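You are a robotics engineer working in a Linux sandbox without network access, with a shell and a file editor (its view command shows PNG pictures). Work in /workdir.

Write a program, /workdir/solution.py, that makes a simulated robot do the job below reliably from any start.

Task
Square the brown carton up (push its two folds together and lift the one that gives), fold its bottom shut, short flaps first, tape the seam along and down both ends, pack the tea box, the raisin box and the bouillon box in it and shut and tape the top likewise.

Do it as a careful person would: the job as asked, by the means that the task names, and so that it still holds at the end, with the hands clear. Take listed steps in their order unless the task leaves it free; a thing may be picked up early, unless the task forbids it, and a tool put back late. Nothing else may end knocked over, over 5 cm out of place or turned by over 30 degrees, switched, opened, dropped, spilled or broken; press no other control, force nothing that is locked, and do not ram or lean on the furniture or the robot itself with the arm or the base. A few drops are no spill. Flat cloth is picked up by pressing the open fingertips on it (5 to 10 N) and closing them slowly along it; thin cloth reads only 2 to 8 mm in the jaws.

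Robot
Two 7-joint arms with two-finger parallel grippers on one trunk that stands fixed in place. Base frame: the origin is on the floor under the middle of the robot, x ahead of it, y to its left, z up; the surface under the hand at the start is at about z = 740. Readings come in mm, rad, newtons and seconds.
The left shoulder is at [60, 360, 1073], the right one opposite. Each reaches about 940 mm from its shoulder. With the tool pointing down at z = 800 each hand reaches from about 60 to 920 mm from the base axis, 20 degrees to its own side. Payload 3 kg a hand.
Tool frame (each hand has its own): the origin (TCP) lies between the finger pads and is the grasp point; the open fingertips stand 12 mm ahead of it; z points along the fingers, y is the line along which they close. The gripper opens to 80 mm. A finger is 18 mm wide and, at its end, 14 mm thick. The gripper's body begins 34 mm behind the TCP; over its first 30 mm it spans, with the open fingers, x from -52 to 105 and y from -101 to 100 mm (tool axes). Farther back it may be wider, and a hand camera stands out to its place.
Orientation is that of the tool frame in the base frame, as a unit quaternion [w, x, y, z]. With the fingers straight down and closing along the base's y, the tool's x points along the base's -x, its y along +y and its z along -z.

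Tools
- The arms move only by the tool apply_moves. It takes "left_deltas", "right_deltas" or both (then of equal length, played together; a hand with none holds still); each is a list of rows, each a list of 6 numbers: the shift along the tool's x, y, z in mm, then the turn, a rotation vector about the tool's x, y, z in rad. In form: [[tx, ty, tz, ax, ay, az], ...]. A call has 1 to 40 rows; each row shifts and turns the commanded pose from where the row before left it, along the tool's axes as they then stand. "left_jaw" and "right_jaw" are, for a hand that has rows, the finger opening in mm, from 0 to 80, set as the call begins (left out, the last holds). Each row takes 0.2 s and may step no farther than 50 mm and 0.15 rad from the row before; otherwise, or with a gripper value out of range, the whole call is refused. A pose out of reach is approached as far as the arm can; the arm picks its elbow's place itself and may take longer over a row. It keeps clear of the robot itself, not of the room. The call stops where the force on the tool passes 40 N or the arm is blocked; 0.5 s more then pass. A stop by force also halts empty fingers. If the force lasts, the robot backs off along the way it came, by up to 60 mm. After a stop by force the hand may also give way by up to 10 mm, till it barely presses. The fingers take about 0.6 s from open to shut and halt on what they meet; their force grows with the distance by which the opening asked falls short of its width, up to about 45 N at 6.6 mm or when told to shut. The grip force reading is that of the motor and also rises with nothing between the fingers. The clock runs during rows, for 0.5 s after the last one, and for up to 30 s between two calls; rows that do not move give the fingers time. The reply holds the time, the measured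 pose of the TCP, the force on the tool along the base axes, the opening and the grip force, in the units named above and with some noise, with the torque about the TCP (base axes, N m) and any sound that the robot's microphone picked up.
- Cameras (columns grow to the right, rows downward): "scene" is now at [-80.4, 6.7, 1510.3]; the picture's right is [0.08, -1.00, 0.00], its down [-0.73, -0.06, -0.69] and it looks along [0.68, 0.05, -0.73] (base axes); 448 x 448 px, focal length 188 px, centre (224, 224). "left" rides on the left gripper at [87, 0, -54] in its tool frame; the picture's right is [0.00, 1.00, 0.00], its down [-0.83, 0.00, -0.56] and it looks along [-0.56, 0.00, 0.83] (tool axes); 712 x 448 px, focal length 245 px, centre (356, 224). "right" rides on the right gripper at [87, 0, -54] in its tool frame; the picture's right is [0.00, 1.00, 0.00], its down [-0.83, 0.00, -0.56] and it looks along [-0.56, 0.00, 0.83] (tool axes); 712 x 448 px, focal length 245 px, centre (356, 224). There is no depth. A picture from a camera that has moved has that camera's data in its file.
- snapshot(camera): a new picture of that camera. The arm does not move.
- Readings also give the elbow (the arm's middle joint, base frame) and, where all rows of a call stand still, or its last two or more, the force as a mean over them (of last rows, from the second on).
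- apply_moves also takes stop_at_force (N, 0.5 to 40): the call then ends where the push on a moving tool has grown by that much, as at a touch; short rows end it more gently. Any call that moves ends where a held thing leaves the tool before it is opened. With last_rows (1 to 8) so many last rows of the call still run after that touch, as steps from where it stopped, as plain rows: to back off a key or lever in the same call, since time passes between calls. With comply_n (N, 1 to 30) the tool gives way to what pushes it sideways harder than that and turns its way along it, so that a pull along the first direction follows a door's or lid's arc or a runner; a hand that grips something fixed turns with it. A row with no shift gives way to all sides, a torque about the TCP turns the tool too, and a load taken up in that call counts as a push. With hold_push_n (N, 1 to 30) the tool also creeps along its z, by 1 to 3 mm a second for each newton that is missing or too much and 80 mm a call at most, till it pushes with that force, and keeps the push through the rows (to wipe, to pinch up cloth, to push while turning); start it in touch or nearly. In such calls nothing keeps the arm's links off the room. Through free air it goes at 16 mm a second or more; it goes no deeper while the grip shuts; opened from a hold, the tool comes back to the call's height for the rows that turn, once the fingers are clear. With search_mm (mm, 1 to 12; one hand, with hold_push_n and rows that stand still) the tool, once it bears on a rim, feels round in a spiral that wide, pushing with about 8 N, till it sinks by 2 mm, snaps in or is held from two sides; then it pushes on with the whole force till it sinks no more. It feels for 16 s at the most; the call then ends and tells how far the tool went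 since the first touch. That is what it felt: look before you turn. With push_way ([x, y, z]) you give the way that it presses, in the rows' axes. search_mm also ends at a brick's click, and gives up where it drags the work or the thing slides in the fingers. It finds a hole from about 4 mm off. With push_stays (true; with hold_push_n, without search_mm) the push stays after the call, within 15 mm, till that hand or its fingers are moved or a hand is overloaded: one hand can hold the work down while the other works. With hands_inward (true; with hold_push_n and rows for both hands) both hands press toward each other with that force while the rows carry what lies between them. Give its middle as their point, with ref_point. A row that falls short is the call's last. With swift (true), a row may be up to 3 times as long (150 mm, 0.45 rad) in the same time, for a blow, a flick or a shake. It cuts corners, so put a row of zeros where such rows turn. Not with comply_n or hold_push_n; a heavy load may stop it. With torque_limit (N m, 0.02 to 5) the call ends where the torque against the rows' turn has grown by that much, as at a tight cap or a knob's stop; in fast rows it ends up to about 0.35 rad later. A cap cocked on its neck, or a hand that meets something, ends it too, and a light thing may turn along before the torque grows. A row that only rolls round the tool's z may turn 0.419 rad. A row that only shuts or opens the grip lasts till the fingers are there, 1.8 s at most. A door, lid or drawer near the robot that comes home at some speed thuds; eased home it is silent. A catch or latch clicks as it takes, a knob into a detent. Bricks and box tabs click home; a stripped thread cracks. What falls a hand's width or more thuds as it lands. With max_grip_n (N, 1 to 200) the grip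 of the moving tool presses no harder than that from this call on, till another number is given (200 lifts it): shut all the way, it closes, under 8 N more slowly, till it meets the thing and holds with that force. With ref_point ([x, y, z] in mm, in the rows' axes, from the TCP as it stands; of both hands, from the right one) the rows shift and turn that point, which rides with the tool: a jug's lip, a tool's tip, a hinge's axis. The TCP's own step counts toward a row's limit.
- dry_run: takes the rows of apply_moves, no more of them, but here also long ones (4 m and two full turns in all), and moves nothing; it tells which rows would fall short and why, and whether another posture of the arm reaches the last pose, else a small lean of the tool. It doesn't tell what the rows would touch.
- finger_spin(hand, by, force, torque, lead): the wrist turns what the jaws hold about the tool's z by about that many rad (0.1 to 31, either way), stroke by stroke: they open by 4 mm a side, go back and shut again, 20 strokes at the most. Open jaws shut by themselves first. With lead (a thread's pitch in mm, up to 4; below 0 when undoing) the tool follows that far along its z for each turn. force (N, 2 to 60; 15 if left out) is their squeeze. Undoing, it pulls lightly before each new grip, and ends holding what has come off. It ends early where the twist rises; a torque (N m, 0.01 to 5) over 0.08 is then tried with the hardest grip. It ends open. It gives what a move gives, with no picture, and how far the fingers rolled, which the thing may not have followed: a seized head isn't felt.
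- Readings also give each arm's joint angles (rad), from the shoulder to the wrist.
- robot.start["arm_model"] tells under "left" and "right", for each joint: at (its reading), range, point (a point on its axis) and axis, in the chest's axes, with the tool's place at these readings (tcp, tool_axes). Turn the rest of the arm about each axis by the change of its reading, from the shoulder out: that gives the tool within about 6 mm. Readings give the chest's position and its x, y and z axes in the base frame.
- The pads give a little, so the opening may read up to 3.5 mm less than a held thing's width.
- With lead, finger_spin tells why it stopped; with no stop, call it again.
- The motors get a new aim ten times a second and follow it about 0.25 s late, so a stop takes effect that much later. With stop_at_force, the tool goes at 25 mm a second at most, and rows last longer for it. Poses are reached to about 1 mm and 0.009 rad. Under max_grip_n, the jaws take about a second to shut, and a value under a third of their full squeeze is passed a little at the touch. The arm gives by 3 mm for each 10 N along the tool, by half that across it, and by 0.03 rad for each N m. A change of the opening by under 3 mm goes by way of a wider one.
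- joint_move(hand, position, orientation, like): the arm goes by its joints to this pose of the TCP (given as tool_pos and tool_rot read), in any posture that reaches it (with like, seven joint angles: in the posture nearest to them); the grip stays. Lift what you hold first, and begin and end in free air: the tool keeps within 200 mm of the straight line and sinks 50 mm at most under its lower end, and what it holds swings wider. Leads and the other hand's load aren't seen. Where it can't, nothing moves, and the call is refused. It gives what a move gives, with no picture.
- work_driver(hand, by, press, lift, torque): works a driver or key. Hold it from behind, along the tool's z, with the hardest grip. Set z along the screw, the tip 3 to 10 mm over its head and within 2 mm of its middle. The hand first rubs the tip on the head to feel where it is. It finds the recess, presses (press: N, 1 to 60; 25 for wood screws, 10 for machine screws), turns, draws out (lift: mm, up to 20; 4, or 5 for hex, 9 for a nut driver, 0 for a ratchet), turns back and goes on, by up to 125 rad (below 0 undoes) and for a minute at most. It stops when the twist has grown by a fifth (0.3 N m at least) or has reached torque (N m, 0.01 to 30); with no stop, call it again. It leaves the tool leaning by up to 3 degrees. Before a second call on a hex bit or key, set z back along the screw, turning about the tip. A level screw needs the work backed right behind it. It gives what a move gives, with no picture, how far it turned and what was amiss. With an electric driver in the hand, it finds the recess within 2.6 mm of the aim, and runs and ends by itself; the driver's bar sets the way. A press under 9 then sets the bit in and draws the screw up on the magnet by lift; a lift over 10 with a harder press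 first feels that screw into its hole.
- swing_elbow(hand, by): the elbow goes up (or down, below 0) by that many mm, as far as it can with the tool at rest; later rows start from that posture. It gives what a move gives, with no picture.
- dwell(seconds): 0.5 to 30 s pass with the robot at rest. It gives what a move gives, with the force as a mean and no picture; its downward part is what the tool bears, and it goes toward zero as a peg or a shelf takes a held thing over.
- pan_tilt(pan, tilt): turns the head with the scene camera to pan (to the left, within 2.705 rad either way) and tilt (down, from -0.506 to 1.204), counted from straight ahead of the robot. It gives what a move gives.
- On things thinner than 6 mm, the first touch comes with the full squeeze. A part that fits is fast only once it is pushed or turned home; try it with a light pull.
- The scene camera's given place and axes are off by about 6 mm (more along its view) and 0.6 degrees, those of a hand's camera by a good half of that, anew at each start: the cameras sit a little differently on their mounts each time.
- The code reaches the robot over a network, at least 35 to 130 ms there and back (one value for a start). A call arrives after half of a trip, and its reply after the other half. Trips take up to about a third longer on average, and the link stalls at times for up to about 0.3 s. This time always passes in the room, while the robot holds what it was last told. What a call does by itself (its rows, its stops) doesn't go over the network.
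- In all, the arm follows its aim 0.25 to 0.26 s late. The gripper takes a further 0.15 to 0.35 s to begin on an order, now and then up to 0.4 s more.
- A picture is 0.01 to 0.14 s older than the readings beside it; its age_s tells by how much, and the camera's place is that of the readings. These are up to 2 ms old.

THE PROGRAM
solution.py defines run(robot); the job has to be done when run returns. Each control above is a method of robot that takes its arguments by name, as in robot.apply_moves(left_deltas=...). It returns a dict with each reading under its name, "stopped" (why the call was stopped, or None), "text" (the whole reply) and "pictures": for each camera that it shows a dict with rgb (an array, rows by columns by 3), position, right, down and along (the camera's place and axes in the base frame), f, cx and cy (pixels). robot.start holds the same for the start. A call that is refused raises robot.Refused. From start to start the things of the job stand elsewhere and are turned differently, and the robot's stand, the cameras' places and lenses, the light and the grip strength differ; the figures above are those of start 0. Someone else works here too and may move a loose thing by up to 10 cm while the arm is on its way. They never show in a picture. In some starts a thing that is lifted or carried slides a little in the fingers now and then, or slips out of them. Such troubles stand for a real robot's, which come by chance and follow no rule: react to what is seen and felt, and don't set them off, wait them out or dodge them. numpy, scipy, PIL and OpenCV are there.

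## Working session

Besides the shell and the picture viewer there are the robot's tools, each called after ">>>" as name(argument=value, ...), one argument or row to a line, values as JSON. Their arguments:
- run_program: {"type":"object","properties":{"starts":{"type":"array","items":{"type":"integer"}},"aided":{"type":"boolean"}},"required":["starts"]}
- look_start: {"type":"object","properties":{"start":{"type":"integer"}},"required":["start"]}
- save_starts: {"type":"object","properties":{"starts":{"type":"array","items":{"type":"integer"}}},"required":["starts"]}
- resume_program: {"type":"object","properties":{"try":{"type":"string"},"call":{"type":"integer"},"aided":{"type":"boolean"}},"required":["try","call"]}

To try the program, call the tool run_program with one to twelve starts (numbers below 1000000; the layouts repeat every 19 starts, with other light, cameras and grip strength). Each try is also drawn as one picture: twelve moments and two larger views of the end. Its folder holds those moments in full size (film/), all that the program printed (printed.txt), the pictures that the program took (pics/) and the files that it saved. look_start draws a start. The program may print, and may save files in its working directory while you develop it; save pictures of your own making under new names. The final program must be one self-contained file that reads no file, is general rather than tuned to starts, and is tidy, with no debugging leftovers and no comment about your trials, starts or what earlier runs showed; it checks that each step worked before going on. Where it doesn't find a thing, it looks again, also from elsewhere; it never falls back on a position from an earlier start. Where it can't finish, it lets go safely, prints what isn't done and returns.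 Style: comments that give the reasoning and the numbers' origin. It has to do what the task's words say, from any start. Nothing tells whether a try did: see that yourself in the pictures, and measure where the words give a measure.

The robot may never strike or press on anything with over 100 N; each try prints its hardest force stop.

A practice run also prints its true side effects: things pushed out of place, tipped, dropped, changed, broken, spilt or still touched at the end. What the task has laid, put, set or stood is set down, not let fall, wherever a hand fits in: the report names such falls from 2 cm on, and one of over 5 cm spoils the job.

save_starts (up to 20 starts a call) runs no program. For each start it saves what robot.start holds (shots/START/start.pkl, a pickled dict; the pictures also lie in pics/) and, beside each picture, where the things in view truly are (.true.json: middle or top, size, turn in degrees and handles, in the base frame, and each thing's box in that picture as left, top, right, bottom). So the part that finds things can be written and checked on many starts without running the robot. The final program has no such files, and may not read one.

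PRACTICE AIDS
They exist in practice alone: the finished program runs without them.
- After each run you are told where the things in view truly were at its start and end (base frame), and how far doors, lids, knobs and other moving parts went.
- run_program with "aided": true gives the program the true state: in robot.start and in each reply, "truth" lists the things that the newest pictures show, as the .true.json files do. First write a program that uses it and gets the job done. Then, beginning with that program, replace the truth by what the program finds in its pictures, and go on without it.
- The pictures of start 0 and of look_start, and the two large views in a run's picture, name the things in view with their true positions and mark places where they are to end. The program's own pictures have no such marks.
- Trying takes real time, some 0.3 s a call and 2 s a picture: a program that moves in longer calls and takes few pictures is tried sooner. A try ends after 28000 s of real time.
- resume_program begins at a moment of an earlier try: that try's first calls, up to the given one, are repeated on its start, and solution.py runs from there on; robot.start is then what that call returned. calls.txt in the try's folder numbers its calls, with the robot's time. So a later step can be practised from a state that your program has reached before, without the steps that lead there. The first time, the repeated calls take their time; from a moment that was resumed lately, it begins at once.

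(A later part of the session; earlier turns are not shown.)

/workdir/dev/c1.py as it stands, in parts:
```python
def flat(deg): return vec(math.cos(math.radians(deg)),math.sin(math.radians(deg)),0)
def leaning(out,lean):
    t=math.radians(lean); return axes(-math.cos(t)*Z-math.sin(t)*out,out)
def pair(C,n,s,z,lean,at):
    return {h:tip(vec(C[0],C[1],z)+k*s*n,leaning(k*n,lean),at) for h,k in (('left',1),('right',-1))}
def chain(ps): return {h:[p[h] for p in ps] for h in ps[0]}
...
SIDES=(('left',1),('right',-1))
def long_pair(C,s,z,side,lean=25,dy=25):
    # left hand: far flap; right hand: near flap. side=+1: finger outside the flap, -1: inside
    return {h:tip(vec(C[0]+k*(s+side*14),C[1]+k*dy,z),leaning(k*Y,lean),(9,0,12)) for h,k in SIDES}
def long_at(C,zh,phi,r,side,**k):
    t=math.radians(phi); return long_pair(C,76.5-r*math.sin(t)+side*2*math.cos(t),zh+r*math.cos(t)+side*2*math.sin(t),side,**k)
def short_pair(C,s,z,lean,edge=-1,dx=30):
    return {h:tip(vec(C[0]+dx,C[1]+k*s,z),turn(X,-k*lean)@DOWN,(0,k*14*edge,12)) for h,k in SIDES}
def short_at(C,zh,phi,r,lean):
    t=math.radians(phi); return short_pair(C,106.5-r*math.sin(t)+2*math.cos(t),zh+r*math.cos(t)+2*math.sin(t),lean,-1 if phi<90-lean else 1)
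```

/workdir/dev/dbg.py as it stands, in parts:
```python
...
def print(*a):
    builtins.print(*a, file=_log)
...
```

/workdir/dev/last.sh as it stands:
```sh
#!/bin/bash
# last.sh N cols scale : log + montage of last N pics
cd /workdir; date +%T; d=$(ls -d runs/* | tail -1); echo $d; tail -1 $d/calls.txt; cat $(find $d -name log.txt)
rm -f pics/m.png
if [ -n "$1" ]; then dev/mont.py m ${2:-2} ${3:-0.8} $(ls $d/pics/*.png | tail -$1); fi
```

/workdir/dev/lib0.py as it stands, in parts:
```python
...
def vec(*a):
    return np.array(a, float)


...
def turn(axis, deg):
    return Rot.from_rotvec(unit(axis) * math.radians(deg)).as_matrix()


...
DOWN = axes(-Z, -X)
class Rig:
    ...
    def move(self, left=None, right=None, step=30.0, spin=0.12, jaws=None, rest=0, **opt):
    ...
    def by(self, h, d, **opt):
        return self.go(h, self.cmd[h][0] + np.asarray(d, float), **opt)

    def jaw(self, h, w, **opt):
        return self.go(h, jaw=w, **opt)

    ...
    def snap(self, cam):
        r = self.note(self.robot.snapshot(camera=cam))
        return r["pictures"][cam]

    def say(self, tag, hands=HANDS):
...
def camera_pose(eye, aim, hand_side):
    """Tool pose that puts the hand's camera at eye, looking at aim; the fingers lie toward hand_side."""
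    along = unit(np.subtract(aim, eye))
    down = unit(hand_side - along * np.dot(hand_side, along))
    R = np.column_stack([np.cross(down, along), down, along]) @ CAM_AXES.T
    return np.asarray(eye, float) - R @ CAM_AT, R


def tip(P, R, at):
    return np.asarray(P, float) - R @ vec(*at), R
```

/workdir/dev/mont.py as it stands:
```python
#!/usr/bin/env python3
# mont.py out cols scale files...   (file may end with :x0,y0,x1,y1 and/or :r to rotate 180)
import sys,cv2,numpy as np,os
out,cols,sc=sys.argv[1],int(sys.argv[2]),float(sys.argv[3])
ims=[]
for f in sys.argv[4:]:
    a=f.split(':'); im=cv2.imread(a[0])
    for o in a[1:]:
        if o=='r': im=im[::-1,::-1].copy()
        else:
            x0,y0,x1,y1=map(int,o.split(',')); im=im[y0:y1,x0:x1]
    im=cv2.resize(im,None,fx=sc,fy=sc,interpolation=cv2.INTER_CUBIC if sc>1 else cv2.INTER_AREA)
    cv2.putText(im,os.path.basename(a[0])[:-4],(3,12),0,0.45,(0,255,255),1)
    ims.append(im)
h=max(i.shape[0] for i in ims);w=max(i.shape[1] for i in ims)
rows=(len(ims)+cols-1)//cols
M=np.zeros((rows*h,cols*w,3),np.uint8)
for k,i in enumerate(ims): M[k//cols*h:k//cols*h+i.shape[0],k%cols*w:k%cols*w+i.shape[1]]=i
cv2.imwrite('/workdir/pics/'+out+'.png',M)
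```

>>> resume_program(
  try="017_start13",
  call=39,
  aided=true,
)

```text
start 13: the program crashed; ended at 97 s after 17 calls; force stops 1, the hardest at 40 N; side effects: carton left bottom is still touched; carton right bottom is still touched; picture: runs/020_start13/film.png
truly, at the start (base frame, mm): brown carton middle [720.0, -45.0, 742.0], turned -90.0 degrees; tea box middle [642.0, 246.0, 760.0], turned -97.0 degrees; brown carton inside top [675.0, -45.0, 818.0], turned -90.0 degrees; raisin box middle [784.0, 206.0, 755.0], turned -105.0 degrees; bouillon box middle [813.0, 333.0, 756.0], turned -7.0 degrees; brown carton back bottom flap middle [631.0, -195.0, 751.0], turned to 0.0 degrees (shut 90.0, open 0.0); brown carton back wall middle [720.0, -195.0, 751.0], turned to 178.0 degrees (shut 90.0, open 0.0); brown carton front bottom flap middle [631.0, -45.0, 742.0], turned to 0.0 degrees (shut 90.0, open 0.0); brown carton left bottom flap middle [635.0, -15.0, 748.0], turned to 0.0 degrees (shut 90.0, open 0.0); brown carton left wall middle [720.0, -15.0, 748.0], turned to 2.0 degrees (shut 90.0, open 0.0); brown carton back top flap middle [809.0, -195.0, 751.0], turned to 0.0 degrees (shut 90.0, open 0.0); brown carton front top flap middle [809.0, -45.0, 742.0], turned to 0.0 degrees (shut 90.0, open 0.0); brown carton left top flap middle [805.0, -15.0, 748.0], turned to 0.0 degrees (shut 90.0, open 0.0); red tape gun middle [754.0, -466.0, 769.0], turned 10.0 degrees
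truly, at the end (base frame, mm): brown carton middle [570.0, -4.0, 866.0], turned -92.0 degrees; tea box middle [642.0, 246.0, 760.0], turned -97.0 degrees; brown carton inside top [647.0, -6.0, 911.0], turned -92.0 degrees; raisin box middle [784.0, 206.0, 755.0], turned -105.0 degrees; bouillon box middle [813.0, 333.0, 756.0], turned -7.0 degrees; brown carton left bottom flap middle [649.0, 70.0, 935.0], turned to 55.9 degrees (shut 90.0, open 0.0); brown carton right bottom flap middle [644.0, -80.0, 934.0], turned to 57.8 degrees (shut 90.0, open 0.0); brown carton back bottom flap middle [735.0, -7.0, 954.0], turned to -16.6 degrees (shut 90.0, open 0.0); brown carton left wall middle [650.0, 102.0, 867.0], turned to 90.4 degrees (shut 90.0, open 0.0); brown carton right wall middle [644.0, -112.0, 866.0], turned to 90.4 degrees (shut 90.0, open 0.0); brown carton back wall middle [724.0, -7.0, 866.0], turned to 89.6 degrees (shut 90.0, open 0.0); brown carton front bottom flap middle [558.0, -3.0, 953.0], turned to -18.0 degrees (shut 90.0, open 0.0); brown carton left top flap middle [650.0, 102.0, 782.0], turned to 0.0 degrees (shut 90.0, open 0.0); brown carton back top flap middle [723.0, -7.0, 778.0], turned to 0.8 degrees (shut 90.0, open 0.0); brown carton front top flap middle [571.0, -4.0, 778.0], turned to 0.8 degrees (shut 90.0, open 0.0); leaflet middle [1079.0, -120.0, 873.0], turned -90.0 degrees
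truly, parts that move: brown carton back bottom flap turns from 90 (shut) to 0 (open) degrees: 0 at the start, -39.3 to 0 on the way, -16.6 at the end; brown carton back wall turns from 90 (shut) to 0 (open) degrees: 178 at the start, 84.4 to 178 on the way, 89.6 at the end; brown carton front bottom flap turns from 90 (shut) to 0 (open) degrees: 0 at the start, -42.3 to 0.2 on the way, -18 at the end; brown carton left bottom flap turns from 90 (shut) to 0 (open) degrees: 0 at the start, 0 to 55.9 on the way, 55.9 at the end; brown carton left wall turns from 90 (shut) to 0 (open) degrees: 2 at the start, 2 to 95.6 on the way, 90.4 at the end; brown carton back top flap turns from 90 (shut) to 0 (open) degrees: 0 at the start, 0 to 1.4 on the way, 0.8 at the end; brown carton front top flap turns from 90 (shut) to 0 (open) degrees: 0 at the start, 0 to 0.8 on the way, 0.8 at the end; brown carton left top flap turns from 90 (shut) to 0 (open) degrees: 0 at the start, 0 to 0 on the way, 0 at the end
Traceback (most recent call last):
  File "solution.py", line 251, in run
    g.move(**chain([short_at(C,913,p,rr(p),30) for p in range(0,ph+1,5)]),step=8); g.say(f'f{ph}')
    ~~~~~~^^^^^^^^^^^^^^^^^^^^^^^^^^^^^^^^^^^^^^^^^^^^^^^^^^^^^^^^^^^^^^^^^^^^^^^
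  File "solution.py", line 102, in move
    raise RuntimeError("abort")
RuntimeError: abort
```

```bash
cd /workdir; dev/last.sh 4 2 0.8
```

```text
16:20:28
runs/020_start13
56 96.5 s apply_moves
[64#3] sq: L(697,29,870)e(1,5,0)F(-1,10,0)w50 R(696,-217,873)e(0,-4,4)F(1,-10,-1)w50 | bouillon[813,333,756]y-7 carton[620,-94,867]y-88t90 Bb=0 Bt=1 Fb=0 Ft=0 Lb=0 Lt=0 LW=88 Rb=0 Rt=0 raisin[784,206,755]y-105 gun[754,-466,769]y10 tea[642,246,760]y-97 
[67#4] moved: L(647,122,870)e(2,3,0)F(-1,10,1)w50 R(647,-124,872)e(2,-5,3)F(0,-9,2)w50 | carton[571,-1,866]y-88t90 
[69#5] rel: L(646,174,869)F(0,2,0)w50 R(645,-174,872)F(0,0,0)w50 | carton[569,1,866]y-87t90 LW=86 
[74#8] inside: L(690,21,982)F(0,-1,1)w0 R(600,-21,984)F(-1,0,1)w0 | 
[76#9] fl30: L(728,20,978)e(-3,-2,2)F(-6,-2,5)w0 R(561,-21,981)e(2,1,5)F(6,3,5)w0 | carton[569,1,866]y-95t90 Bb=-20 Fb=-21 LW=94 
[78#10] back: L(691,21,982)F(0,0,0)w0 R(598,-21,984)F(0,-1,1)w0 | carton[569,8,866]y-92t90 Bb=-4 Bt=0 Fb=-7 Ft=1 LW=85 
[81#11] fl50: L(744,20,970)e(0,-2,5)F(-2,-2,7)w0 R(545,-21,970)e(0,1,5)F(2,4,8)w0 | carton[571,13,866]y-96t90 Bb=-39 Bt=1 Fb=-42 Ft=0 LW=88 
[82#12] back: L(690,20,982)F(0,0,0)w0 R(600,-23,984)F(1,0,-1)w0 | carton[571,15,866]y-95t90 Bb=-17 Fb=-18 LW=85 
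[88#14] outside: L(674,142,966)F(0,0,0)w0 R(676,-141,970)F(0,0,0)w0 | 
[91#15] f45: L(677,91,956)F(0,5,1)w0 R(676,-91,957)e(1,-2,2)F(0,-5,1)w0 | carton[571,-2,866]y-96t90 Lb=40 LW=96 Rb=43 
[93#16] back: L(676,126,967)F(0,1,0)w0 R(676,-126,971)F(0,0,0)w0 | carton[572,12,866]y-93t90 Ft=1 Lb=17 LW=85 Rb=18 
    >> stopped in row 17 (left hand): the force on the tool passed its limit at 40 N (the readings are from after the stop) (hand on the other arm); the commanded pose is now the measured one
[96#17] ABORT: L(675,66,955)F(0,3,1)w14 R(676,-66,959)F(0,-1,1)w0 STOP stopped in row 17 (left hand): the force on the tool passed its limit at 40 N (the readings are from after the stop) (hand on the  | carton[570,-3,866]y-92t90 Lb=56 LW=90 Rb=58 
```

```bash
cd /workdir/dev; cat > e11.py <<'E'

def run(robot):
    g = Rig(robot); g.snap('scene')
    C=vec(646,0,866)
    g.move(**short_at(C,913,0,50,45))
    for ph in (70,90,110,125):
        rr=lambda p:np.interp(p,[45,90,125],[50,42,38])
        g.move(**chain([short_at(C,913,p,rr(p),45) for p in range(15,ph+1,5)]),step=8); g.say(f'f{ph}')
        g.move(**chain([short_at(C,913,p,rr(p),45) for p in range(ph,10,-15)]),step=20); g.say(f'back')
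    g.move(**chain([short_pair(C,135,1030,30),pair(C,Y,170,1040,25,(0,0,12))])); g.snap('scene'); g.snap('left'); g.say('over')
    g.move(**chain([long_pair(C,120,1040,1),long_pair(C,120,960,1)])); g.say('outside')
    g.move(**chain([long_at(C,917,p,50,1) for p in range(-10,91,5)]),step=8); g.say('shut'); g.snap('left')
    g.move(**chain([long_at(C,917,p,50,1) for p in range(90,-1,-15)]),step=15); g.say('back'); g.snap('left')
E
cat lib0.py dbg.py c1.py e11.py > ../solution.py
```

```text
(no output)
```

>>> resume_program(
  try="020_start13",
  call=55,
  aided=true,
)

```text
start 13: the program crashed; ended at 112 s after 7 calls; force stops 1, the hardest at 44 N; side effects: carton left bottom is still touched; carton right bottom is still touched; picture: runs/021_start13/film.png
truly, at the start (base frame, mm): brown carton middle [720.0, -45.0, 742.0], turned -90.0 degrees; tea box middle [642.0, 246.0, 760.0], turned -97.0 degrees; brown carton inside top [675.0, -45.0, 818.0], turned -90.0 degrees; raisin box middle [784.0, 206.0, 755.0], turned -105.0 degrees; bouillon box middle [813.0, 333.0, 756.0], turned -7.0 degrees; brown carton back bottom flap middle [631.0, -195.0, 751.0], turned to 0.0 degrees (shut 90.0, open 0.0); brown carton back wall middle [720.0, -195.0, 751.0], turned to 178.0 degrees (shut 90.0, open 0.0); brown carton front bottom flap middle [631.0, -45.0, 742.0], turned to 0.0 degrees (shut 90.0, open 0.0); brown carton left bottom flap middle [635.0, -15.0, 748.0], turned to 0.0 degrees (shut 90.0, open 0.0); brown carton left wall middle [720.0, -15.0, 748.0], turned to 2.0 degrees (shut 90.0, open 0.0); brown carton back top flap middle [809.0, -195.0, 751.0], turned to 0.0 degrees (shut 90.0, open 0.0); brown carton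 front top flap middle [809.0, -45.0, 742.0], turned to 0.0 degrees (shut 90.0, open 0.0); brown carton left top flap middle [805.0, -15.0, 748.0], turned to 0.0 degrees (shut 90.0, open 0.0); red tape gun middle [754.0, -466.0, 769.0], turned 10.0 degrees
truly, at the end (base frame, mm): brown carton middle [576.0, 1.0, 867.0], turned -83.0 degrees; tea box middle [642.0, 246.0, 760.0], turned -97.0 degrees; brown carton inside top [652.0, 10.0, 911.0], turned -83.0 degrees; raisin box middle [784.0, 206.0, 755.0], turned -105.0 degrees; bouillon box middle [813.0, 333.0, 756.0], turned -7.0 degrees; brown carton right bottom flap middle [664.0, -67.0, 923.0], turned to 75.8 degrees (shut 90.0, open 0.0); brown carton left bottom flap middle [641.0, 71.0, 921.0], turned to 77.7 degrees (shut 90.0, open 0.0); brown carton back bottom flap middle [742.0, 5.0, 953.0], turned to -19.1 degrees (shut 90.0, open 0.0); brown carton right wall middle [665.0, -104.0, 866.0], turned to 83.9 degrees (shut 90.0, open 0.0); brown carton left wall middle [640.0, 108.0, 866.0], turned to 83.9 degrees (shut 90.0, open 0.0); brown carton back wall middle [729.0, 3.0, 866.0], turned to 96.1 degrees (shut 90.0, open 0.0); brown carton front bottom flap middle [561.0, -1.0, 952.0], turned to -23.5 degrees (shut 90.0, open 0.0); brown carton right top flap middle [665.0, -104.0, 781.0], turned to 0.0 degrees (shut 90.0, open 0.0); brown carton left top flap middle [640.0, 108.0, 782.0], turned to 0.0 degrees (shut 90.0, open 0.0); brown carton back top flap middle [728.0, 3.0, 778.0], turned to 2.3 degrees (shut 90.0, open 0.0); brown carton front top flap middle [576.0, 1.0, 778.0], turned to 0.2 degrees (shut 90.0, open 0.0)
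truly, parts that move: brown carton back bottom flap turns from 90 (shut) to 0 (open) degrees: 0 at the start, -39.3 to 0 on the way, -19.1 at the end; brown carton back wall turns from 90 (shut) to 0 (open) degrees: 178 at the start, 84.4 to 178 on the way, 96.1 at the end; brown carton front bottom flap turns from 90 (shut) to 0 (open) degrees: 0 at the start, -42.3 to 0.2 on the way, -23.5 at the end; brown carton left bottom flap turns from 90 (shut) to 0 (open) degrees: 0 at the start, 0 to 77.7 on the way, 77.7 at the end; brown carton left wall turns from 90 (shut) to 0 (open) degrees: 2 at the start, 2 to 95.6 on the way, 83.9 at the end; brown carton back top flap turns from 90 (shut) to 0 (open) degrees: 0 at the start, 0 to 2.4 on the way, 2.3 at the end; brown carton front top flap turns from 90 (shut) to 0 (open) degrees: 0 at the start, 0 to 1.5 on the way, 0.2 at the end; brown carton left top flap turns from 90 (shut) to 0 (open) degrees: 0 at the start, 0 to 0 on the way, 0 at the end
Traceback (most recent call last):
  File "solution.py", line 240, in run
    g.move(**chain([short_at(C,913,p,rr(p),45) for p in range(15,ph+1,5)]),step=8); g.say(f'f{ph}')
    ~~~~~~^^^^^^^^^^^^^^^^^^^^^^^^^^^^^^^^^^^^^^^^^^^^^^^^^^^^^^^^^^^^^^^^^^^^^^^^
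  File "solution.py", line 102, in move
    raise RuntimeError("abort")
RuntimeError: abort
```

```bash
cd /workdir; dev/last.sh 4 2 0.8
```

```text
16:21:28
runs/021_start13
62 111.5 s apply_moves
[98#3] f70: L(675,62,953)e(-1,-1,4)F(0,-2,5)w0 R(675,-61,950)F(1,3,6)w0 | bouillon[813,333,756]y-7 carton[572,1,866]y-91t90 Bb=-17 Bt=0 Fb=-18 Ft=2 Lb=66 Lt=0 LW=91 Rb=68 Rt=0 raisin[784,206,755]y-105 tea[642,246,760]y-97 
[100#4] back: L(675,104,958)F(0,-1,-1)w0 R(675,-106,956)F(0,0,-1)w0 | carton[572,5,866]y-89t90 Ft=1 Lb=32 LW=85 Rb=33 
[104#5] f90: L(676,60,941)e(0,-3,8)F(0,-6,14)w0 R(676,-62,941)e(0,1,8)F(-1,2,17)w0 | carton[572,2,866]y-86t90 Bb=-21 Bt=1 Fb=-21 Lb=77 LW=84 Rb=77 
[106#6] back: L(674,116,961)F(0,0,0)w0 R(676,-115,960)F(1,0,0)w0 | carton[573,2,866]y-86t90 Bb=-17 Fb=-18 Lb=38 Rb=38 
    >> stopped in row 23 (left hand): the force on the tool passed its limit at 44 N (the readings are from after the stop); the commanded pose is now the measured one
[112#7] ABORT: L(679,59,946)F(4,-5,15)w12 R(677,-60,943)F(-2,-1,8)w0 STOP stopped in row 23 (left hand): the force on the tool passed its limit at 44 N (the readings are from after the stop); the commande | carton[576,1,866]y-83t90 Bb=-19 Bt=2 Fb=-24 Ft=0 Lb=78 Rb=76 
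```

View /workdir/runs/021_start13/film.png

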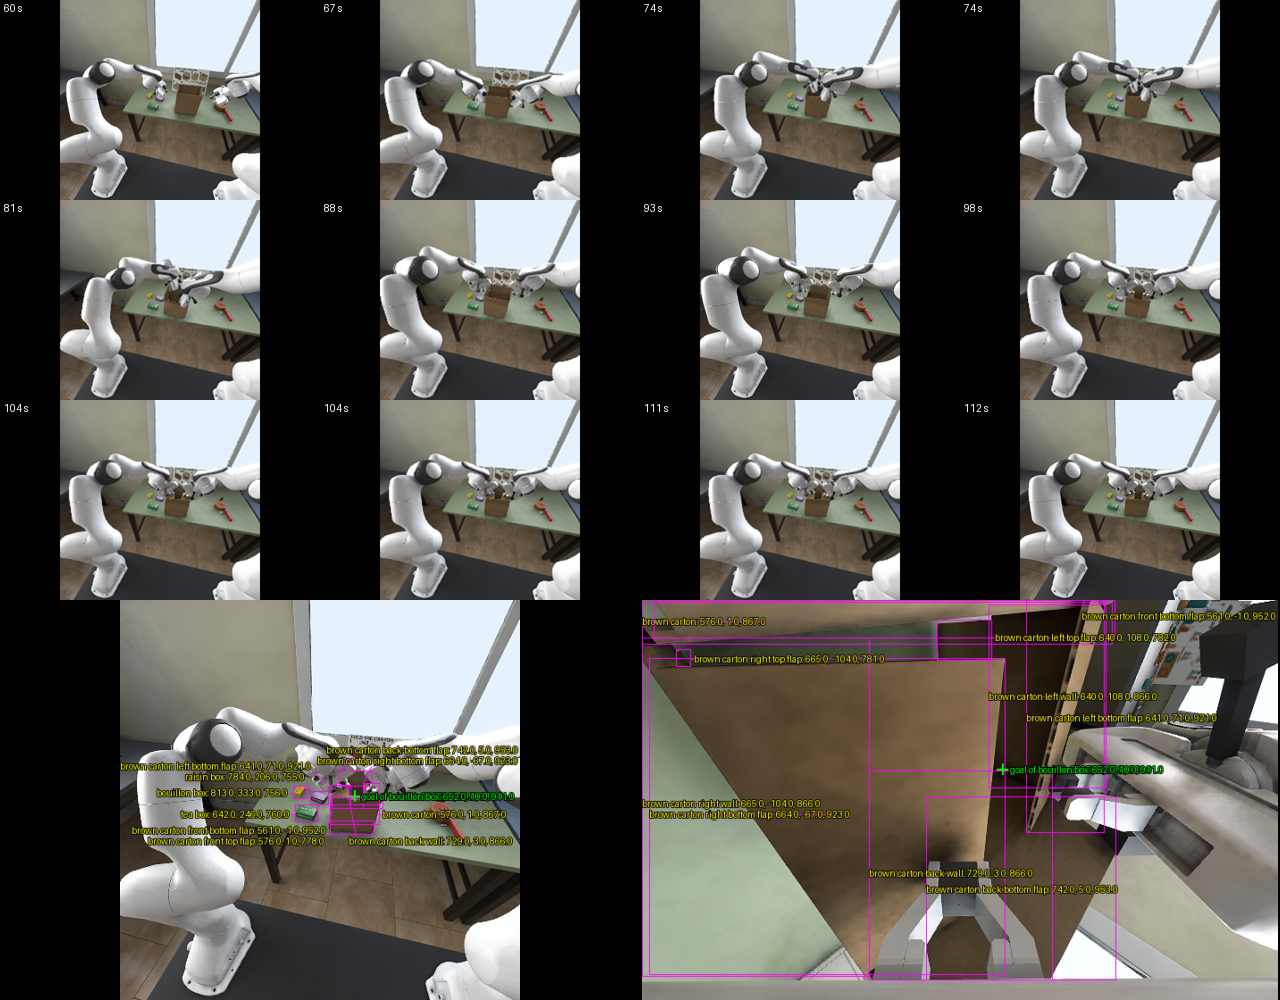

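```bash
cd /workdir/dev; cat >> c1.py <<'E'
TIPS=np.array([(a,b,12) for a in (-9,9) for b in (-14,14)],float)
def onto(P,R,m):
    # closed fingertips, their middle over P, just touching the plane through P with the normal m
    w=TIPS@R.T; mid=R@vec(0,0,12)
    return np.asarray(P,float)-mid+m*((mid-w)@m).max(),R
def short2(C,zh,phi,r,lean=45,roll=28,dx=10):
    t=math.radians(phi); o={}
    for h,k in SIDES:
        m=vec(0,k*math.cos(t),math.sin(t)); d=vec(0,-k*math.sin(t),math.cos(t))
        o[h]=onto(vec(C[0]+dx,C[1]+k*106.5,zh)+r*d+2*m,turn(X,-k*lean)@turn(Z,-k*roll)@DOWN,m)
    return o
E
cat > e12.py <<'E'

def run(robot):
    g = Rig(robot); g.snap('scene')
    C=vec(646,0,866)
    g.move(**pair(C,Y,190,1050,25,(0,0,12)),jaws={'left':0,'right':0})
    P=vec(600,-60,1080)
    g.move(right=(P,DOWN),left=camera_pose(P+[-20,230,40],P+[-20,0,40],-Z)); g.snap('left')
    g.move(right=(P,turn(Z,90)@DOWN)); g.snap('left')
    g.move(**pair(C,Y,190,1050,25,(0,0,12)))
    g.move(**short2(C,913,-25,50))
    for ph in (90,110,130):
        rr=lambda p:np.interp(p,[45,90,130],[48,48,44])
        g.move(**chain([short2(C,913,p,rr(p)) for p in range(-10,ph+1,5)]),step=8); g.say(f'f{ph}'); g.snap('right')
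        g.move(**chain([short2(C,913,p,rr(p)) for p in range(ph,10,-15)]),step=20); g.say(f'back')
E
cat lib0.py dbg.py c1.py e12.py > ../solution.py
```

```text
(no output)
```

>>> resume_program(
  try="020_start13",
  call=44,
  aided=true,
)

```text
start 13: the program ran to its end; ended at 114 s after 17 calls; force stops 0; side effects: none; picture: runs/022_start13/film.png
truly, at the start (base frame, mm): brown carton middle [720.0, -45.0, 742.0], turned -90.0 degrees; tea box middle [642.0, 246.0, 760.0], turned -97.0 degrees; brown carton inside top [675.0, -45.0, 818.0], turned -90.0 degrees; raisin box middle [784.0, 206.0, 755.0], turned -105.0 degrees; bouillon box middle [813.0, 333.0, 756.0], turned -7.0 degrees; brown carton back bottom flap middle [631.0, -195.0, 751.0], turned to 0.0 degrees (shut 90.0, open 0.0); brown carton back wall middle [720.0, -195.0, 751.0], turned to 178.0 degrees (shut 90.0, open 0.0); brown carton front bottom flap middle [631.0, -45.0, 742.0], turned to 0.0 degrees (shut 90.0, open 0.0); brown carton left bottom flap middle [635.0, -15.0, 748.0], turned to 0.0 degrees (shut 90.0, open 0.0); brown carton left wall middle [720.0, -15.0, 748.0], turned to 2.0 degrees (shut 90.0, open 0.0); brown carton back top flap middle [809.0, -195.0, 751.0], turned to 0.0 degrees (shut 90.0, open 0.0); brown carton front top flap middle [809.0, -45.0, 742.0], turned to 0.0 degrees (shut 90.0, open 0.0); brown carton left top flap middle [805.0, -15.0, 748.0], turned to 0.0 degrees (shut 90.0, open 0.0); red tape gun middle [754.0, -466.0, 769.0], turned 10.0 degrees
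truly, at the end (base frame, mm): brown carton middle [569.0, 1.0, 866.0], turned -88.0 degrees; tea box middle [642.0, 246.0, 760.0], turned -97.0 degrees; raisin box middle [784.0, 206.0, 755.0], turned -105.0 degrees; bouillon box middle [813.0, 333.0, 756.0], turned -7.0 degrees; brown carton left bottom flap middle [642.0, 73.0, 931.0], turned to 63.0 degrees (shut 90.0, open 0.0); brown carton right bottom flap middle [651.0, -71.0, 927.0], turned to 68.5 degrees (shut 90.0, open 0.0); brown carton right wall middle [650.0, -107.0, 866.0], turned to 86.8 degrees (shut 90.0, open 0.0); brown carton left wall middle [642.0, 107.0, 866.0], turned to 86.8 degrees (shut 90.0, open 0.0); brown carton back bottom flap middle [724.0, -1.0, 955.0], turned to -1.5 degrees (shut 90.0, open 0.0); brown carton front bottom flap middle [568.0, 1.0, 955.0], turned to -1.5 degrees (shut 90.0, open 0.0); brown carton back wall middle [723.0, -1.0, 866.0], turned to 93.2 degrees (shut 90.0, open 0.0); brown carton right top flap middle [650.0, -107.0, 782.0], turned to 0.0 degrees (shut 90.0, open 0.0); brown carton left top flap middle [642.0, 107.0, 782.0], turned to 0.0 degrees (shut 90.0, open 0.0); brown carton front top flap middle [570.0, 1.0, 778.0], turned to 1.4 degrees (shut 90.0, open 0.0); red tape gun middle [754.0, -466.0, 769.0], turned 10.0 degrees; leaflet middle [1079.0, -120.0, 873.0], turned -90.0 degrees
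truly, parts that move: brown carton back bottom flap turns from 90 (shut) to 0 (open) degrees: 0 at the start, -5.1 to 0 on the way, -1.5 at the end; brown carton back wall turns from 90 (shut) to 0 (open) degrees: 178 at the start, 92.3 to 178 on the way, 93.2 at the end; brown carton front bottom flap turns from 90 (shut) to 0 (open) degrees: 0 at the start, -5.5 to 0.2 on the way, -1.5 at the end; brown carton left bottom flap turns from 90 (shut) to 0 (open) degrees: 0 at the start, 0 to 118.8 on the way, 63 at the end; brown carton left wall turns from 90 (shut) to 0 (open) degrees: 2 at the start, 2 to 87.7 on the way, 86.8 at the end; brown carton back top flap turns from 90 (shut) to 0 (open) degrees: 0 at the start, 0 to 2 on the way, 2 at the end; brown carton front top flap turns from 90 (shut) to 0 (open) degrees: 0 at the start, -0.2 to 1.4 on the way, 1.4 at the end; brown carton left top flap turns from 90 (shut) to 0 (open) degrees: 0 at the start, 0 to 0 on the way, 0 at the end
```

```bash
cd /workdir; dev/last.sh 5 2 0.9
```

```text
16:23:27
runs/022_start13
61 114.2 s apply_moves
[94#9] f90: L(658,73,942)e(2,6,6)F(1,10,15)w0 R(659,-74,942)e(3,-7,7)F(-2,-12,14)w0 | carton[572,4,866]y-88t90 Bb=-5 Bt=2 BW=94 Fb=-6 Ft=0 Lb=71 Rb=70 Rt=0 RW=86 raisin[784,206,755]y-105 gun[754,-466,769]y10 tea[642,246,760]y-97 
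[96#11] back: L(657,114,969)F(0,0,0)w0 R(656,-112,970)F(0,-1,0)w0 | carton[570,4,866]y-88t90 Bb=-1 Fb=-1 Ft=1 Lb=35 Lt=0 LW=86 Rb=34 
[103#12] f110: L(657,68,925)e(1,2,3)F(1,3,5)w0 R(656,-68,924)F(0,-3,5)w0 | carton[570,1,866]y-89t90 Bb=-2 Fb=-2 Lb=104 LW=87 Rb=106 
[105#14] back: L(657,106,968)F(0,0,0)w0 R(657,-107,967)F(2,-1,1)w0 | carton[570,2,866]y-88t90 Fb=-1 Lb=53 LW=86 Rb=56 
[112#15] f130: L(656,68,915)e(0,-1,7)F(1,-3,15)w0 R(657,-69,915)e(1,1,8)F(-1,2,16)w0 | carton[570,0,866]y-88t90 Fb=-2 Lb=119 LW=87 Rb=119 
[114#17] back: L(658,100,970)e(2,-2,2)F(0,1,0)w0 R(657,-103,969)F(0,0,0)w0 | carton[569,1,866]y-88t90 Lb=63 Rb=68 
```

View /workdir/pics/m.png

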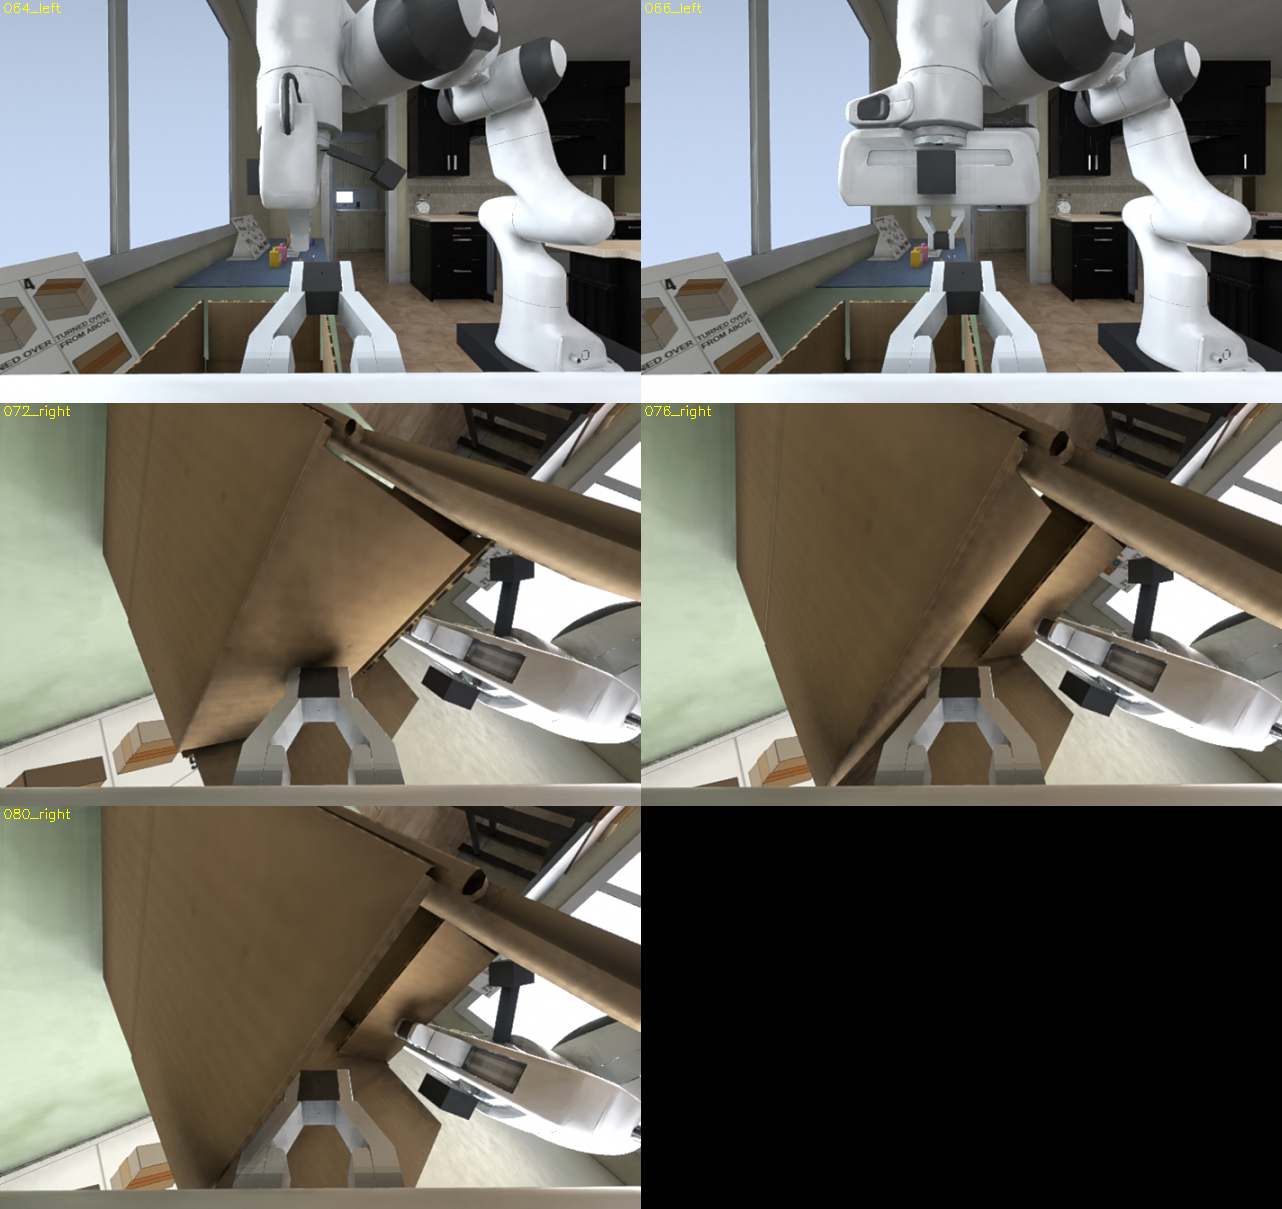

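```bash
cd /workdir/dev; cat >> c1.py <<'E'
def finger_on(P,R,m,ys):
    T=np.array([(a,b,12) for a in (-9,9) for b in ys],float)@R.T; mid=T.mean(0)
    return np.asarray(P,float)-mid+m*((mid-T)@m).max(),R
def on_flap(H,n,phi,r,R,ys):
    t=math.radians(phi); m=math.cos(t)*n+math.sin(t)*Z; d=-math.sin(t)*n+math.cos(t)*Z
    return finger_on(H+r*d+2*m,R,m,ys)
E
cat > e13.py <<'E'

def run(robot):
    g = Rig(robot); g.snap('scene')
    C=vec(646,0,917); RL=leaning(Y,0)
    g.move(**pair(C,Y,200,1050,15,(0,0,12)),jaws={'left':50,'right':80})
    g.move(left=[([723,0,1040],RL),([723,0,970],RL)]); g.jaw('left',0); g.say('pinch')
    C2=vec(665,0,917)
    g.move(left=[(C+(C2-C)*a/90+77*flat(a)+54*Z,turn(Z,a)@RL) for a in range(0,91,6)]); g.say('turned')
    g.jaw('left',30); g.by('left',[0,0,70]); g.snap('scene'); g.say('rel')
    C=C2
    g.move(left=[(C+[0,38,120],RL),(C+[0,38,70],RL)],jaws={'left':80}); g.snap('left')
    g.move(left=(C+[0,38,7],RL),step=8); g.say('hold'); g.snap('left')
    RR=leaning(-Y,45); H=C+[50,-76.5,0]
    g.move(right=on_flap(H,-Y,-25,50,RR,(-54,54)))
    g.move(right=[on_flap(H,-Y,p,50,RR,(-54,54)) for p in range(-10,86,5)],step=8); g.say('f1'); g.snap('right')
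    g.by('left',[0,0,110]); g.say('up')
    g.move(right=on_flap(H,-Y,93,50,RR,(-54,54)),step=4); g.say('f1')
    RH=leaning(flat(135),25); H=C+[-20,76.5,0]
    ys=(40,54) if (RH@Y)[1]>0 else (-40,-54)
    p=on_flap(H,Y,-20,45,RH,ys)
    g.move(left=[(p[0]+60*Z,RH),p]); g.say('pre')
    g.move(left=[on_flap(H,Y,p,45,RH,ys) for p in range(-10,96,5)],step=8); g.say('f2'); g.snap('right')
    g.move(right=[(g.cmd['right'][0]+[0,-20,50],None),([680,-400,950],turn(Z,10)@DOWN)]); g.snap('right'); g.say('free')
    e=g.truth['red tape gun']; Rg=turn(Z,e['yaw']); P=vec(*e['centre'])+Rg@vec(-45,-17.5,0)
    g.move(right=[(P+70*Z,Rg@DOWN),(P,Rg@DOWN)],jaws={'right':60},step=20); g.jaw('right',0); g.say('grip')
    g.by('right',[0,0,250]); g.say('lift'); g.snap('scene')
E
cat lib0.py dbg.py c1.py e13.py > ../solution.py
```

```text
(no output)
```

>>> resume_program(
  try="022_start13",
  call=61,
  aided=true,
)

```text
start 13: the program crashed; ended at 141 s after 14 calls; force stops 1, the hardest at 42 N; side effects: carton left bottom is still touched; carton right bottom is still touched; carton front bottom is still touched; picture: runs/023_start13/film.png
truly, at the start (base frame, mm): brown carton middle [720.0, -45.0, 742.0], turned -90.0 degrees; tea box middle [642.0, 246.0, 760.0], turned -97.0 degrees; brown carton inside top [675.0, -45.0, 818.0], turned -90.0 degrees; raisin box middle [784.0, 206.0, 755.0], turned -105.0 degrees; bouillon box middle [813.0, 333.0, 756.0], turned -7.0 degrees; brown carton back bottom flap middle [631.0, -195.0, 751.0], turned to 0.0 degrees (shut 90.0, open 0.0); brown carton back wall middle [720.0, -195.0, 751.0], turned to 178.0 degrees (shut 90.0, open 0.0); brown carton front bottom flap middle [631.0,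 -45.0, 742.0], turned to 0.0 degrees (shut 90.0, open 0.0); brown carton left bottom flap middle [635.0, -15.0, 748.0], turned to 0.0 degrees (shut 90.0, open 0.0); brown carton left wall middle [720.0, -15.0, 748.0], turned to 2.0 degrees (shut 90.0, open 0.0); brown carton back top flap middle [809.0, -195.0, 751.0], turned to 0.0 degrees (shut 90.0, open 0.0); brown carton front top flap middle [809.0, -45.0, 742.0], turned to 0.0 degrees (shut 90.0, open 0.0); brown carton left top flap middle [805.0, -15.0, 748.0], turned to 0.0 degrees (shut 90.0, open 0.0); red tape gun middle [754.0, -466.0, 769.0], turned 10.0 degrees
truly, at the end (base frame, mm): brown carton middle [664.0, -63.0, 866.0], turned 1.0 degrees; tea box middle [642.0, 246.0, 760.0], turned -97.0 degrees; brown carton inside top [662.0, 14.0, 911.0], turned 1.0 degrees; raisin box middle [784.0, 206.0, 755.0], turned -105.0 degrees; bouillon box middle [813.0, 333.0, 756.0], turned -7.0 degrees; brown carton front bottom flap middle [663.0, -36.0, 945.0], turned to 43.7 degrees (shut 90.0, open 0.0); brown carton back bottom flap middle [666.0, 92.0, 955.0], turned to -1.2 degrees (shut 90.0, open 0.0); brown carton back wall middle [666.0, 91.0, 866.0], turned to 92.4 degrees (shut 90.0, open 0.0); brown carton right bottom flap middle [734.0, 17.0, 908.0], turned to 97.3 degrees (shut 90.0, open 0.0); brown carton left bottom flap middle [596.0, 11.0, 908.0], turned to 97.6 degrees (shut 90.0, open 0.0); brown carton right wall middle [772.0, 17.0, 866.0], turned to 87.6 degrees (shut 90.0, open 0.0); brown carton left wall middle [558.0, 12.0, 866.0], turned to 87.6 degrees (shut 90.0, open 0.0); brown carton back top flap middle [666.0, 87.0, 778.0], turned to 5.6 degrees (shut 90.0, open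 0.0); brown carton left top flap middle [558.0, 12.0, 781.0], turned to 0.0 degrees (shut 90.0, open 0.0); brown carton right top flap middle [772.0, 16.0, 781.0], turned to 0.0 degrees (shut 90.0, open 0.0); leaflet middle [1079.0, -120.0, 873.0], turned -90.0 degrees
truly, parts that move: brown carton back bottom flap turns from 90 (shut) to 0 (open) degrees: 0 at the start, -5.1 to 0 on the way, -1.2 at the end; brown carton back wall turns from 90 (shut) to 0 (open) degrees: 178 at the start, 92.4 to 178 on the way, 92.4 at the end; brown carton front bottom flap turns from 90 (shut) to 0 (open) degrees: 0 at the start, -5.5 to 43.8 on the way, 43.7 at the end; brown carton left bottom flap turns from 90 (shut) to 0 (open) degrees: 0 at the start, 0 to 118.8 on the way, 97.6 at the end; brown carton left wall turns from 90 (shut) to 0 (open) degrees: 2 at the start, 2 to 87.6 on the way, 87.6 at the end; brown carton back top flap turns from 90 (shut) to 0 (open) degrees: 0 at the start, 0 to 5.6 on the way, 5.6 at the end; brown carton front top flap turns from 90 (shut) to 0 (open) degrees: 0 at the start, -1.4 to 1.4 on the way, -1.4 at the end; brown carton left top flap turns from 90 (shut) to 0 (open) degrees: 0 at the start, 0 to 0 on the way, 0 at the end
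Traceback (most recent call last):
  File "solution.py", line 264, in run
    g.move(right=[on_flap(H,-Y,p,50,RR,(-54,54)) for p in range(-10,86,5)],step=8); g.say('f1'); g.snap('right')
    ~~~~~~^^^^^^^^^^^^^^^^^^^^^^^^^^^^^^^^^^^^^^^^^^^^^^^^^^^^^^^^^^^^^^^^^^^^^^^^
  File "solution.py", line 102, in move
    raise RuntimeError("abort")
RuntimeError: abort
```

```bash
cd /workdir; dev/last.sh 6 2 0.7
```

```text
16:27:06
runs/023_start13
75 141.0 s apply_moves
[122#4] pinch: L(720,2,968)e(-2,2,-2)F(-1,-1,0)w3 R(647,-200,1060)e(1,3,-2)F(0,0,0)w80 | bouillon[813,333,756]y-7 carton[567,5,866]y-90t90 Bb=0 Bt=0 Fb=-1 Ft=1 Lb=63 Lt=0 LW=87 Rb=68 Rt=0 raisin[784,206,755]y-105 tea[642,246,760]y-97 
[126#5] turned: L(664,77,970)F(0,-1,-1)w3 R(647,-200,1060)e(1,3,-2)F(0,1,0)w80 | carton[658,-76,867]y0t89 Bb=-1 gun[754,-466,769]y10 
[128#8] rel: L(664,76,1041)F(0,1,-1)w30 R(647,-200,1060)e(1,3,-2)F(0,0,0)w80 | carton[659,-75,866]y0t90 
[134#11] hold: L(663,39,923)F(0,0,3)w80 R(647,-200,1060)e(1,3,-2)F(0,0,1)w80 | carton[661,-74,866]y0t90 Lb=95 Rb=94 
    >> stopped in row 21 (right hand): the force on the tool passed its limit at 42 N (the readings are from after the stop); the commanded pose is now the measured one
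[141#14] ABORT: L(664,43,920)e(-1,5,-4)F(0,1,3)w80 R(718,-39,960)F(0,-2,5)w80 STOP stopped in row 21 (right hand): the force on the tool passed its limit at 42 N (the readings are from after the stop); the command | carton[664,-63,866]y1t90 Bt=6 Fb=44 Ft=-1 Lb=98 LW=88 Rb=97 
```

```bash
cd /workdir/dev; python3 - <<'E'
s=open('e13.py').read()
a=s.index("    g.move(**pair"); b=s.index("    RR=")
s=s[:a]+'''    C=vec(661,2,917); RL=leaning(Y,8)
    g.move(left=[tip(C+[0,33,z],RL,(9,0,12)) for z in (110,55)],jaws={'left':80})
    g.move(left=tip(C+[0,33,2],RL,(9,0,12)),step=8); g.say('hold')
'''+s[b:]
open('e14.py','w').write(s)
E
cat lib0.py dbg.py c1.py e14.py > ../solution.py
```

```text
(no output)
```

>>> resume_program(
  try="023_start13",
  call=69,
  aided=true,
)

```text
start 13: the program crashed; ended at 146 s after 9 calls; force stops 1, the hardest at 40 N; side effects: none; picture: runs/024_start13/film.png
truly, at the start (base frame, mm): brown carton middle [720.0, -45.0, 742.0], turned -90.0 degrees; tea box middle [642.0, 246.0, 760.0], turned -97.0 degrees; brown carton inside top [675.0, -45.0, 818.0], turned -90.0 degrees; raisin box middle [784.0, 206.0, 755.0], turned -105.0 degrees; bouillon box middle [813.0, 333.0, 756.0], turned -7.0 degrees; brown carton back bottom flap middle [631.0, -195.0, 751.0], turned to 0.0 degrees (shut 90.0, open 0.0); brown carton back wall middle [720.0, -195.0, 751.0], turned to 178.0 degrees (shut 90.0, open 0.0); brown carton front bottom flap middle [631.0, -45.0, 742.0], turned to 0.0 degrees (shut 90.0, open 0.0); brown carton left bottom flap middle [635.0, -15.0, 748.0], turned to 0.0 degrees (shut 90.0, open 0.0); brown carton left wall middle [720.0, -15.0, 748.0], turned to 2.0 degrees (shut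 90.0, open 0.0); brown carton back top flap middle [809.0, -195.0, 751.0], turned to 0.0 degrees (shut 90.0, open 0.0); brown carton front top flap middle [809.0, -45.0, 742.0], turned to 0.0 degrees (shut 90.0, open 0.0); brown carton left top flap middle [805.0, -15.0, 748.0], turned to 0.0 degrees (shut 90.0, open 0.0); red tape gun middle [754.0, -466.0, 769.0], turned 10.0 degrees
truly, at the end (base frame, mm): brown carton middle [661.0, 10.0, 866.0], turned -6.0 degrees; tea box middle [642.0, 246.0, 760.0], turned -97.0 degrees; brown carton inside top [669.0, 86.0, 911.0], turned -6.0 degrees; raisin box middle [800.0, 216.0, 755.0], turned -106.0 degrees; bouillon box middle [813.0, 333.0, 756.0], turned -7.0 degrees; brown carton left bottom flap middle [600.0, 92.0, 930.0], turned to 63.2 degrees (shut 90.0, open 0.0); brown carton front bottom flap middle [661.0, 10.0, 955.0], turned to 0.2 degrees (shut 90.0, open 0.0); brown carton left wall middle [567.0, 97.0, 866.0], turned to 87.2 degrees (shut 90.0, open 0.0); brown carton back bottom flap middle [685.0, 163.0, 955.0], turned to -0.9 degrees (shut 90.0, open 0.0); brown carton right bottom flap middle [746.0, 80.0, 931.0], turned to 62.7 degrees (shut 90.0, open 0.0); brown carton right wall middle [779.0, 75.0, 866.0], turned to 87.2 degrees (shut 90.0, open 0.0); brown carton back wall middle [685.0, 162.0, 866.0], turned to 92.8 degrees (shut 90.0, open 0.0); brown carton front top flap middle [661.0, 10.0, 778.0], turned to 0.3 degrees (shut 90.0, open 0.0); brown carton left top flap middle [567.0, 97.0, 781.0], turned to -0.0 degrees (shut 90.0, open 0.0); brown carton right top flap middle [779.0, 74.0, 781.0], turned to 0.0 degrees (shut 90.0, open 0.0); leaflet middle [1079.0, -120.0, 873.0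], turned -90.0 degrees
truly, parts that move: brown carton back bottom flap turns from 90 (shut) to 0 (open) degrees: 0 at the start, -1.5 to 8.8 on the way, -0.9 at the end; brown carton back wall turns from 90 (shut) to 0 (open) degrees: 178 at the start, 92.2 to 178 on the way, 92.8 at the end; brown carton front bottom flap turns from 90 (shut) to 0 (open) degrees: 0 at the start, -1.5 to 11.6 on the way, 0.2 at the end; brown carton left bottom flap turns from 90 (shut) to 0 (open) degrees: 0 at the start, 0 to 88 on the way, 63.2 at the end; brown carton left wall turns from 90 (shut) to 0 (open) degrees: 2 at the start, 2 to 87.8 on the way, 87.2 at the end; brown carton back top flap turns from 90 (shut) to 0 (open) degrees: 0 at the start, 0 to 0 on the way, 0 at the end; brown carton front top flap turns from 90 (shut) to 0 (open) degrees: 0 at the start, -5.7 to 1.4 on the way, 0.3 at the end; brown carton left top flap turns from 90 (shut) to 0 (open) degrees: 0 at the start, 0 to 0 on the way, -0 at the end
Traceback (most recent call last):
  File "solution.py", line 265, in run
    g.move(left=[(p[0]+60*Z,RH),p]); g.say('pre')
    ~~~~~~^^^^^^^^^^^^^^^^^^^^^^^^^
  File "solution.py", line 102, in move
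    raise RuntimeError("abort")
RuntimeError: abort
```

```bash
cd /workdir; dev/last.sh 4 2 0.8
```

```text
16:28:05
runs/024_start13
78 145.8 s apply_moves
[134#3] hold: L(660,31,930)e(-1,3,-2)F(-1,-1,3)w79 R(647,-200,1060)F(0,0,-1)w80 | bouillon[813,333,756]y-7 carton[662,-74,866]y0t90 Bb=-1 Fb=-1 Lb=88 Lt=0 LW=87 Rb=89 Rt=0 raisin[784,206,755]y-105 gun[754,-466,769]y10 tea[642,246,760]y-97 
[140#5] f1: L(660,33,931)e(-1,5,-1)F(0,5,2)w79 R(710,-39,945)e(0,-5,8)F(0,-10,11)w80 | carton[664,-29,866]y1t91 Bb=9 Fb=12 Lb=87 LW=88 Rb=88 
[142#7] up: L(658,31,1039)e(-4,3,-3)F(0,0,-1)w79 R(708,-34,939)e(-3,0,2)F(0,0,0)w80 | carton[662,5,864]y1t79 Bb=1 Fb=1 Ft=0 Lb=66 Rb=69 raisin[784,210,755]y-107 
[143#8] f1: L(657,31,1040)e(-4,3,-3)F(0,0,0)w79 R(708,-33,933)e(-3,0,1)F(-1,0,1)w80 | 
    >> stopped in row 9 (left hand): the force on the tool passed its limit at 40 N (the readings are from after the stop); the commanded pose is now the measured one
[146#9] ABORT: L(603,82,966)F(0,0,-1)w79 R(708,-34,933)e(-3,-1,1)F(0,0,1)w80 STOP stopped in row 9 (left hand): the force on the tool passed its limit at 40 N (the readings are from after the stop); the commanded | carton[661,10,866]y-6t90 Bb=-1 Fb=0 Lb=63 LW=87 Rb=63 raisin[800,216,755]y-106 
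```

```bash
cd /workdir/dev; cat >> c1.py <<'E'
def edge_fold(H,n,phi,lean=55,pre=4,over=14):
    R=leaning(n,lean); t=math.radians(phi); m=math.cos(t)*n+math.sin(t)*Z; d=-math.sin(t)*n+math.cos(t)*Z
    if phi<=90-lean+10: return tip(H+(75-pre)*d+2*m,R,(-9,0,12-over))
E
python3 - <<'E'
import math
# finger inner side direction vs flap: tip edge is in contact while the fingertip lies inside of the flap plane
for lean in (45,55,65):
  b=math.radians(lean); f=(-math.sin(b),-math.cos(b))
  print(lean,[ (phi,round(f[0]*math.cos(math.radians(phi))+f[1]*math.sin(math.radians(phi)),2)) for phi in (0,30,60,90)])
E
```

```text
45 [(0, -0.71), (30, -0.97), (60, -0.97), (90, -0.71)]
55 [(0, -0.82), (30, -1.0), (60, -0.91), (90, -0.57)]
65 [(0, -0.91), (30, -1.0), (60, -0.82), (90, -0.42)]
```

```bash
cd /workdir/dev; python3 - <<'E'
s=open('e14.py').read()
s=s.replace("C+[0,33,2]","C+[0,30,-3]").replace("[0,33,z]","[0,30,z]").replace("on_flap(H,-Y,-25,50,","on_flap(H,-Y,-20,70,").replace("on_flap(H,-Y,p,50,","on_flap(H,-Y,p,np.interp(p,[0,40,85],[69,55,50]),")
s=s.replace("p=on_flap(H,Y,-20,45,RH,ys)","p=on_flap(H,Y,-20,66,RH,ys)").replace("on_flap(H,Y,p,45,","on_flap(H,Y,p,np.interp(p,[0,40,85],[66,52,45]),")
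open('e14.py','w').write(s)
E
cat lib0.py dbg.py c1.py e14.py > ../solution.py
```

```text
(no output)
```

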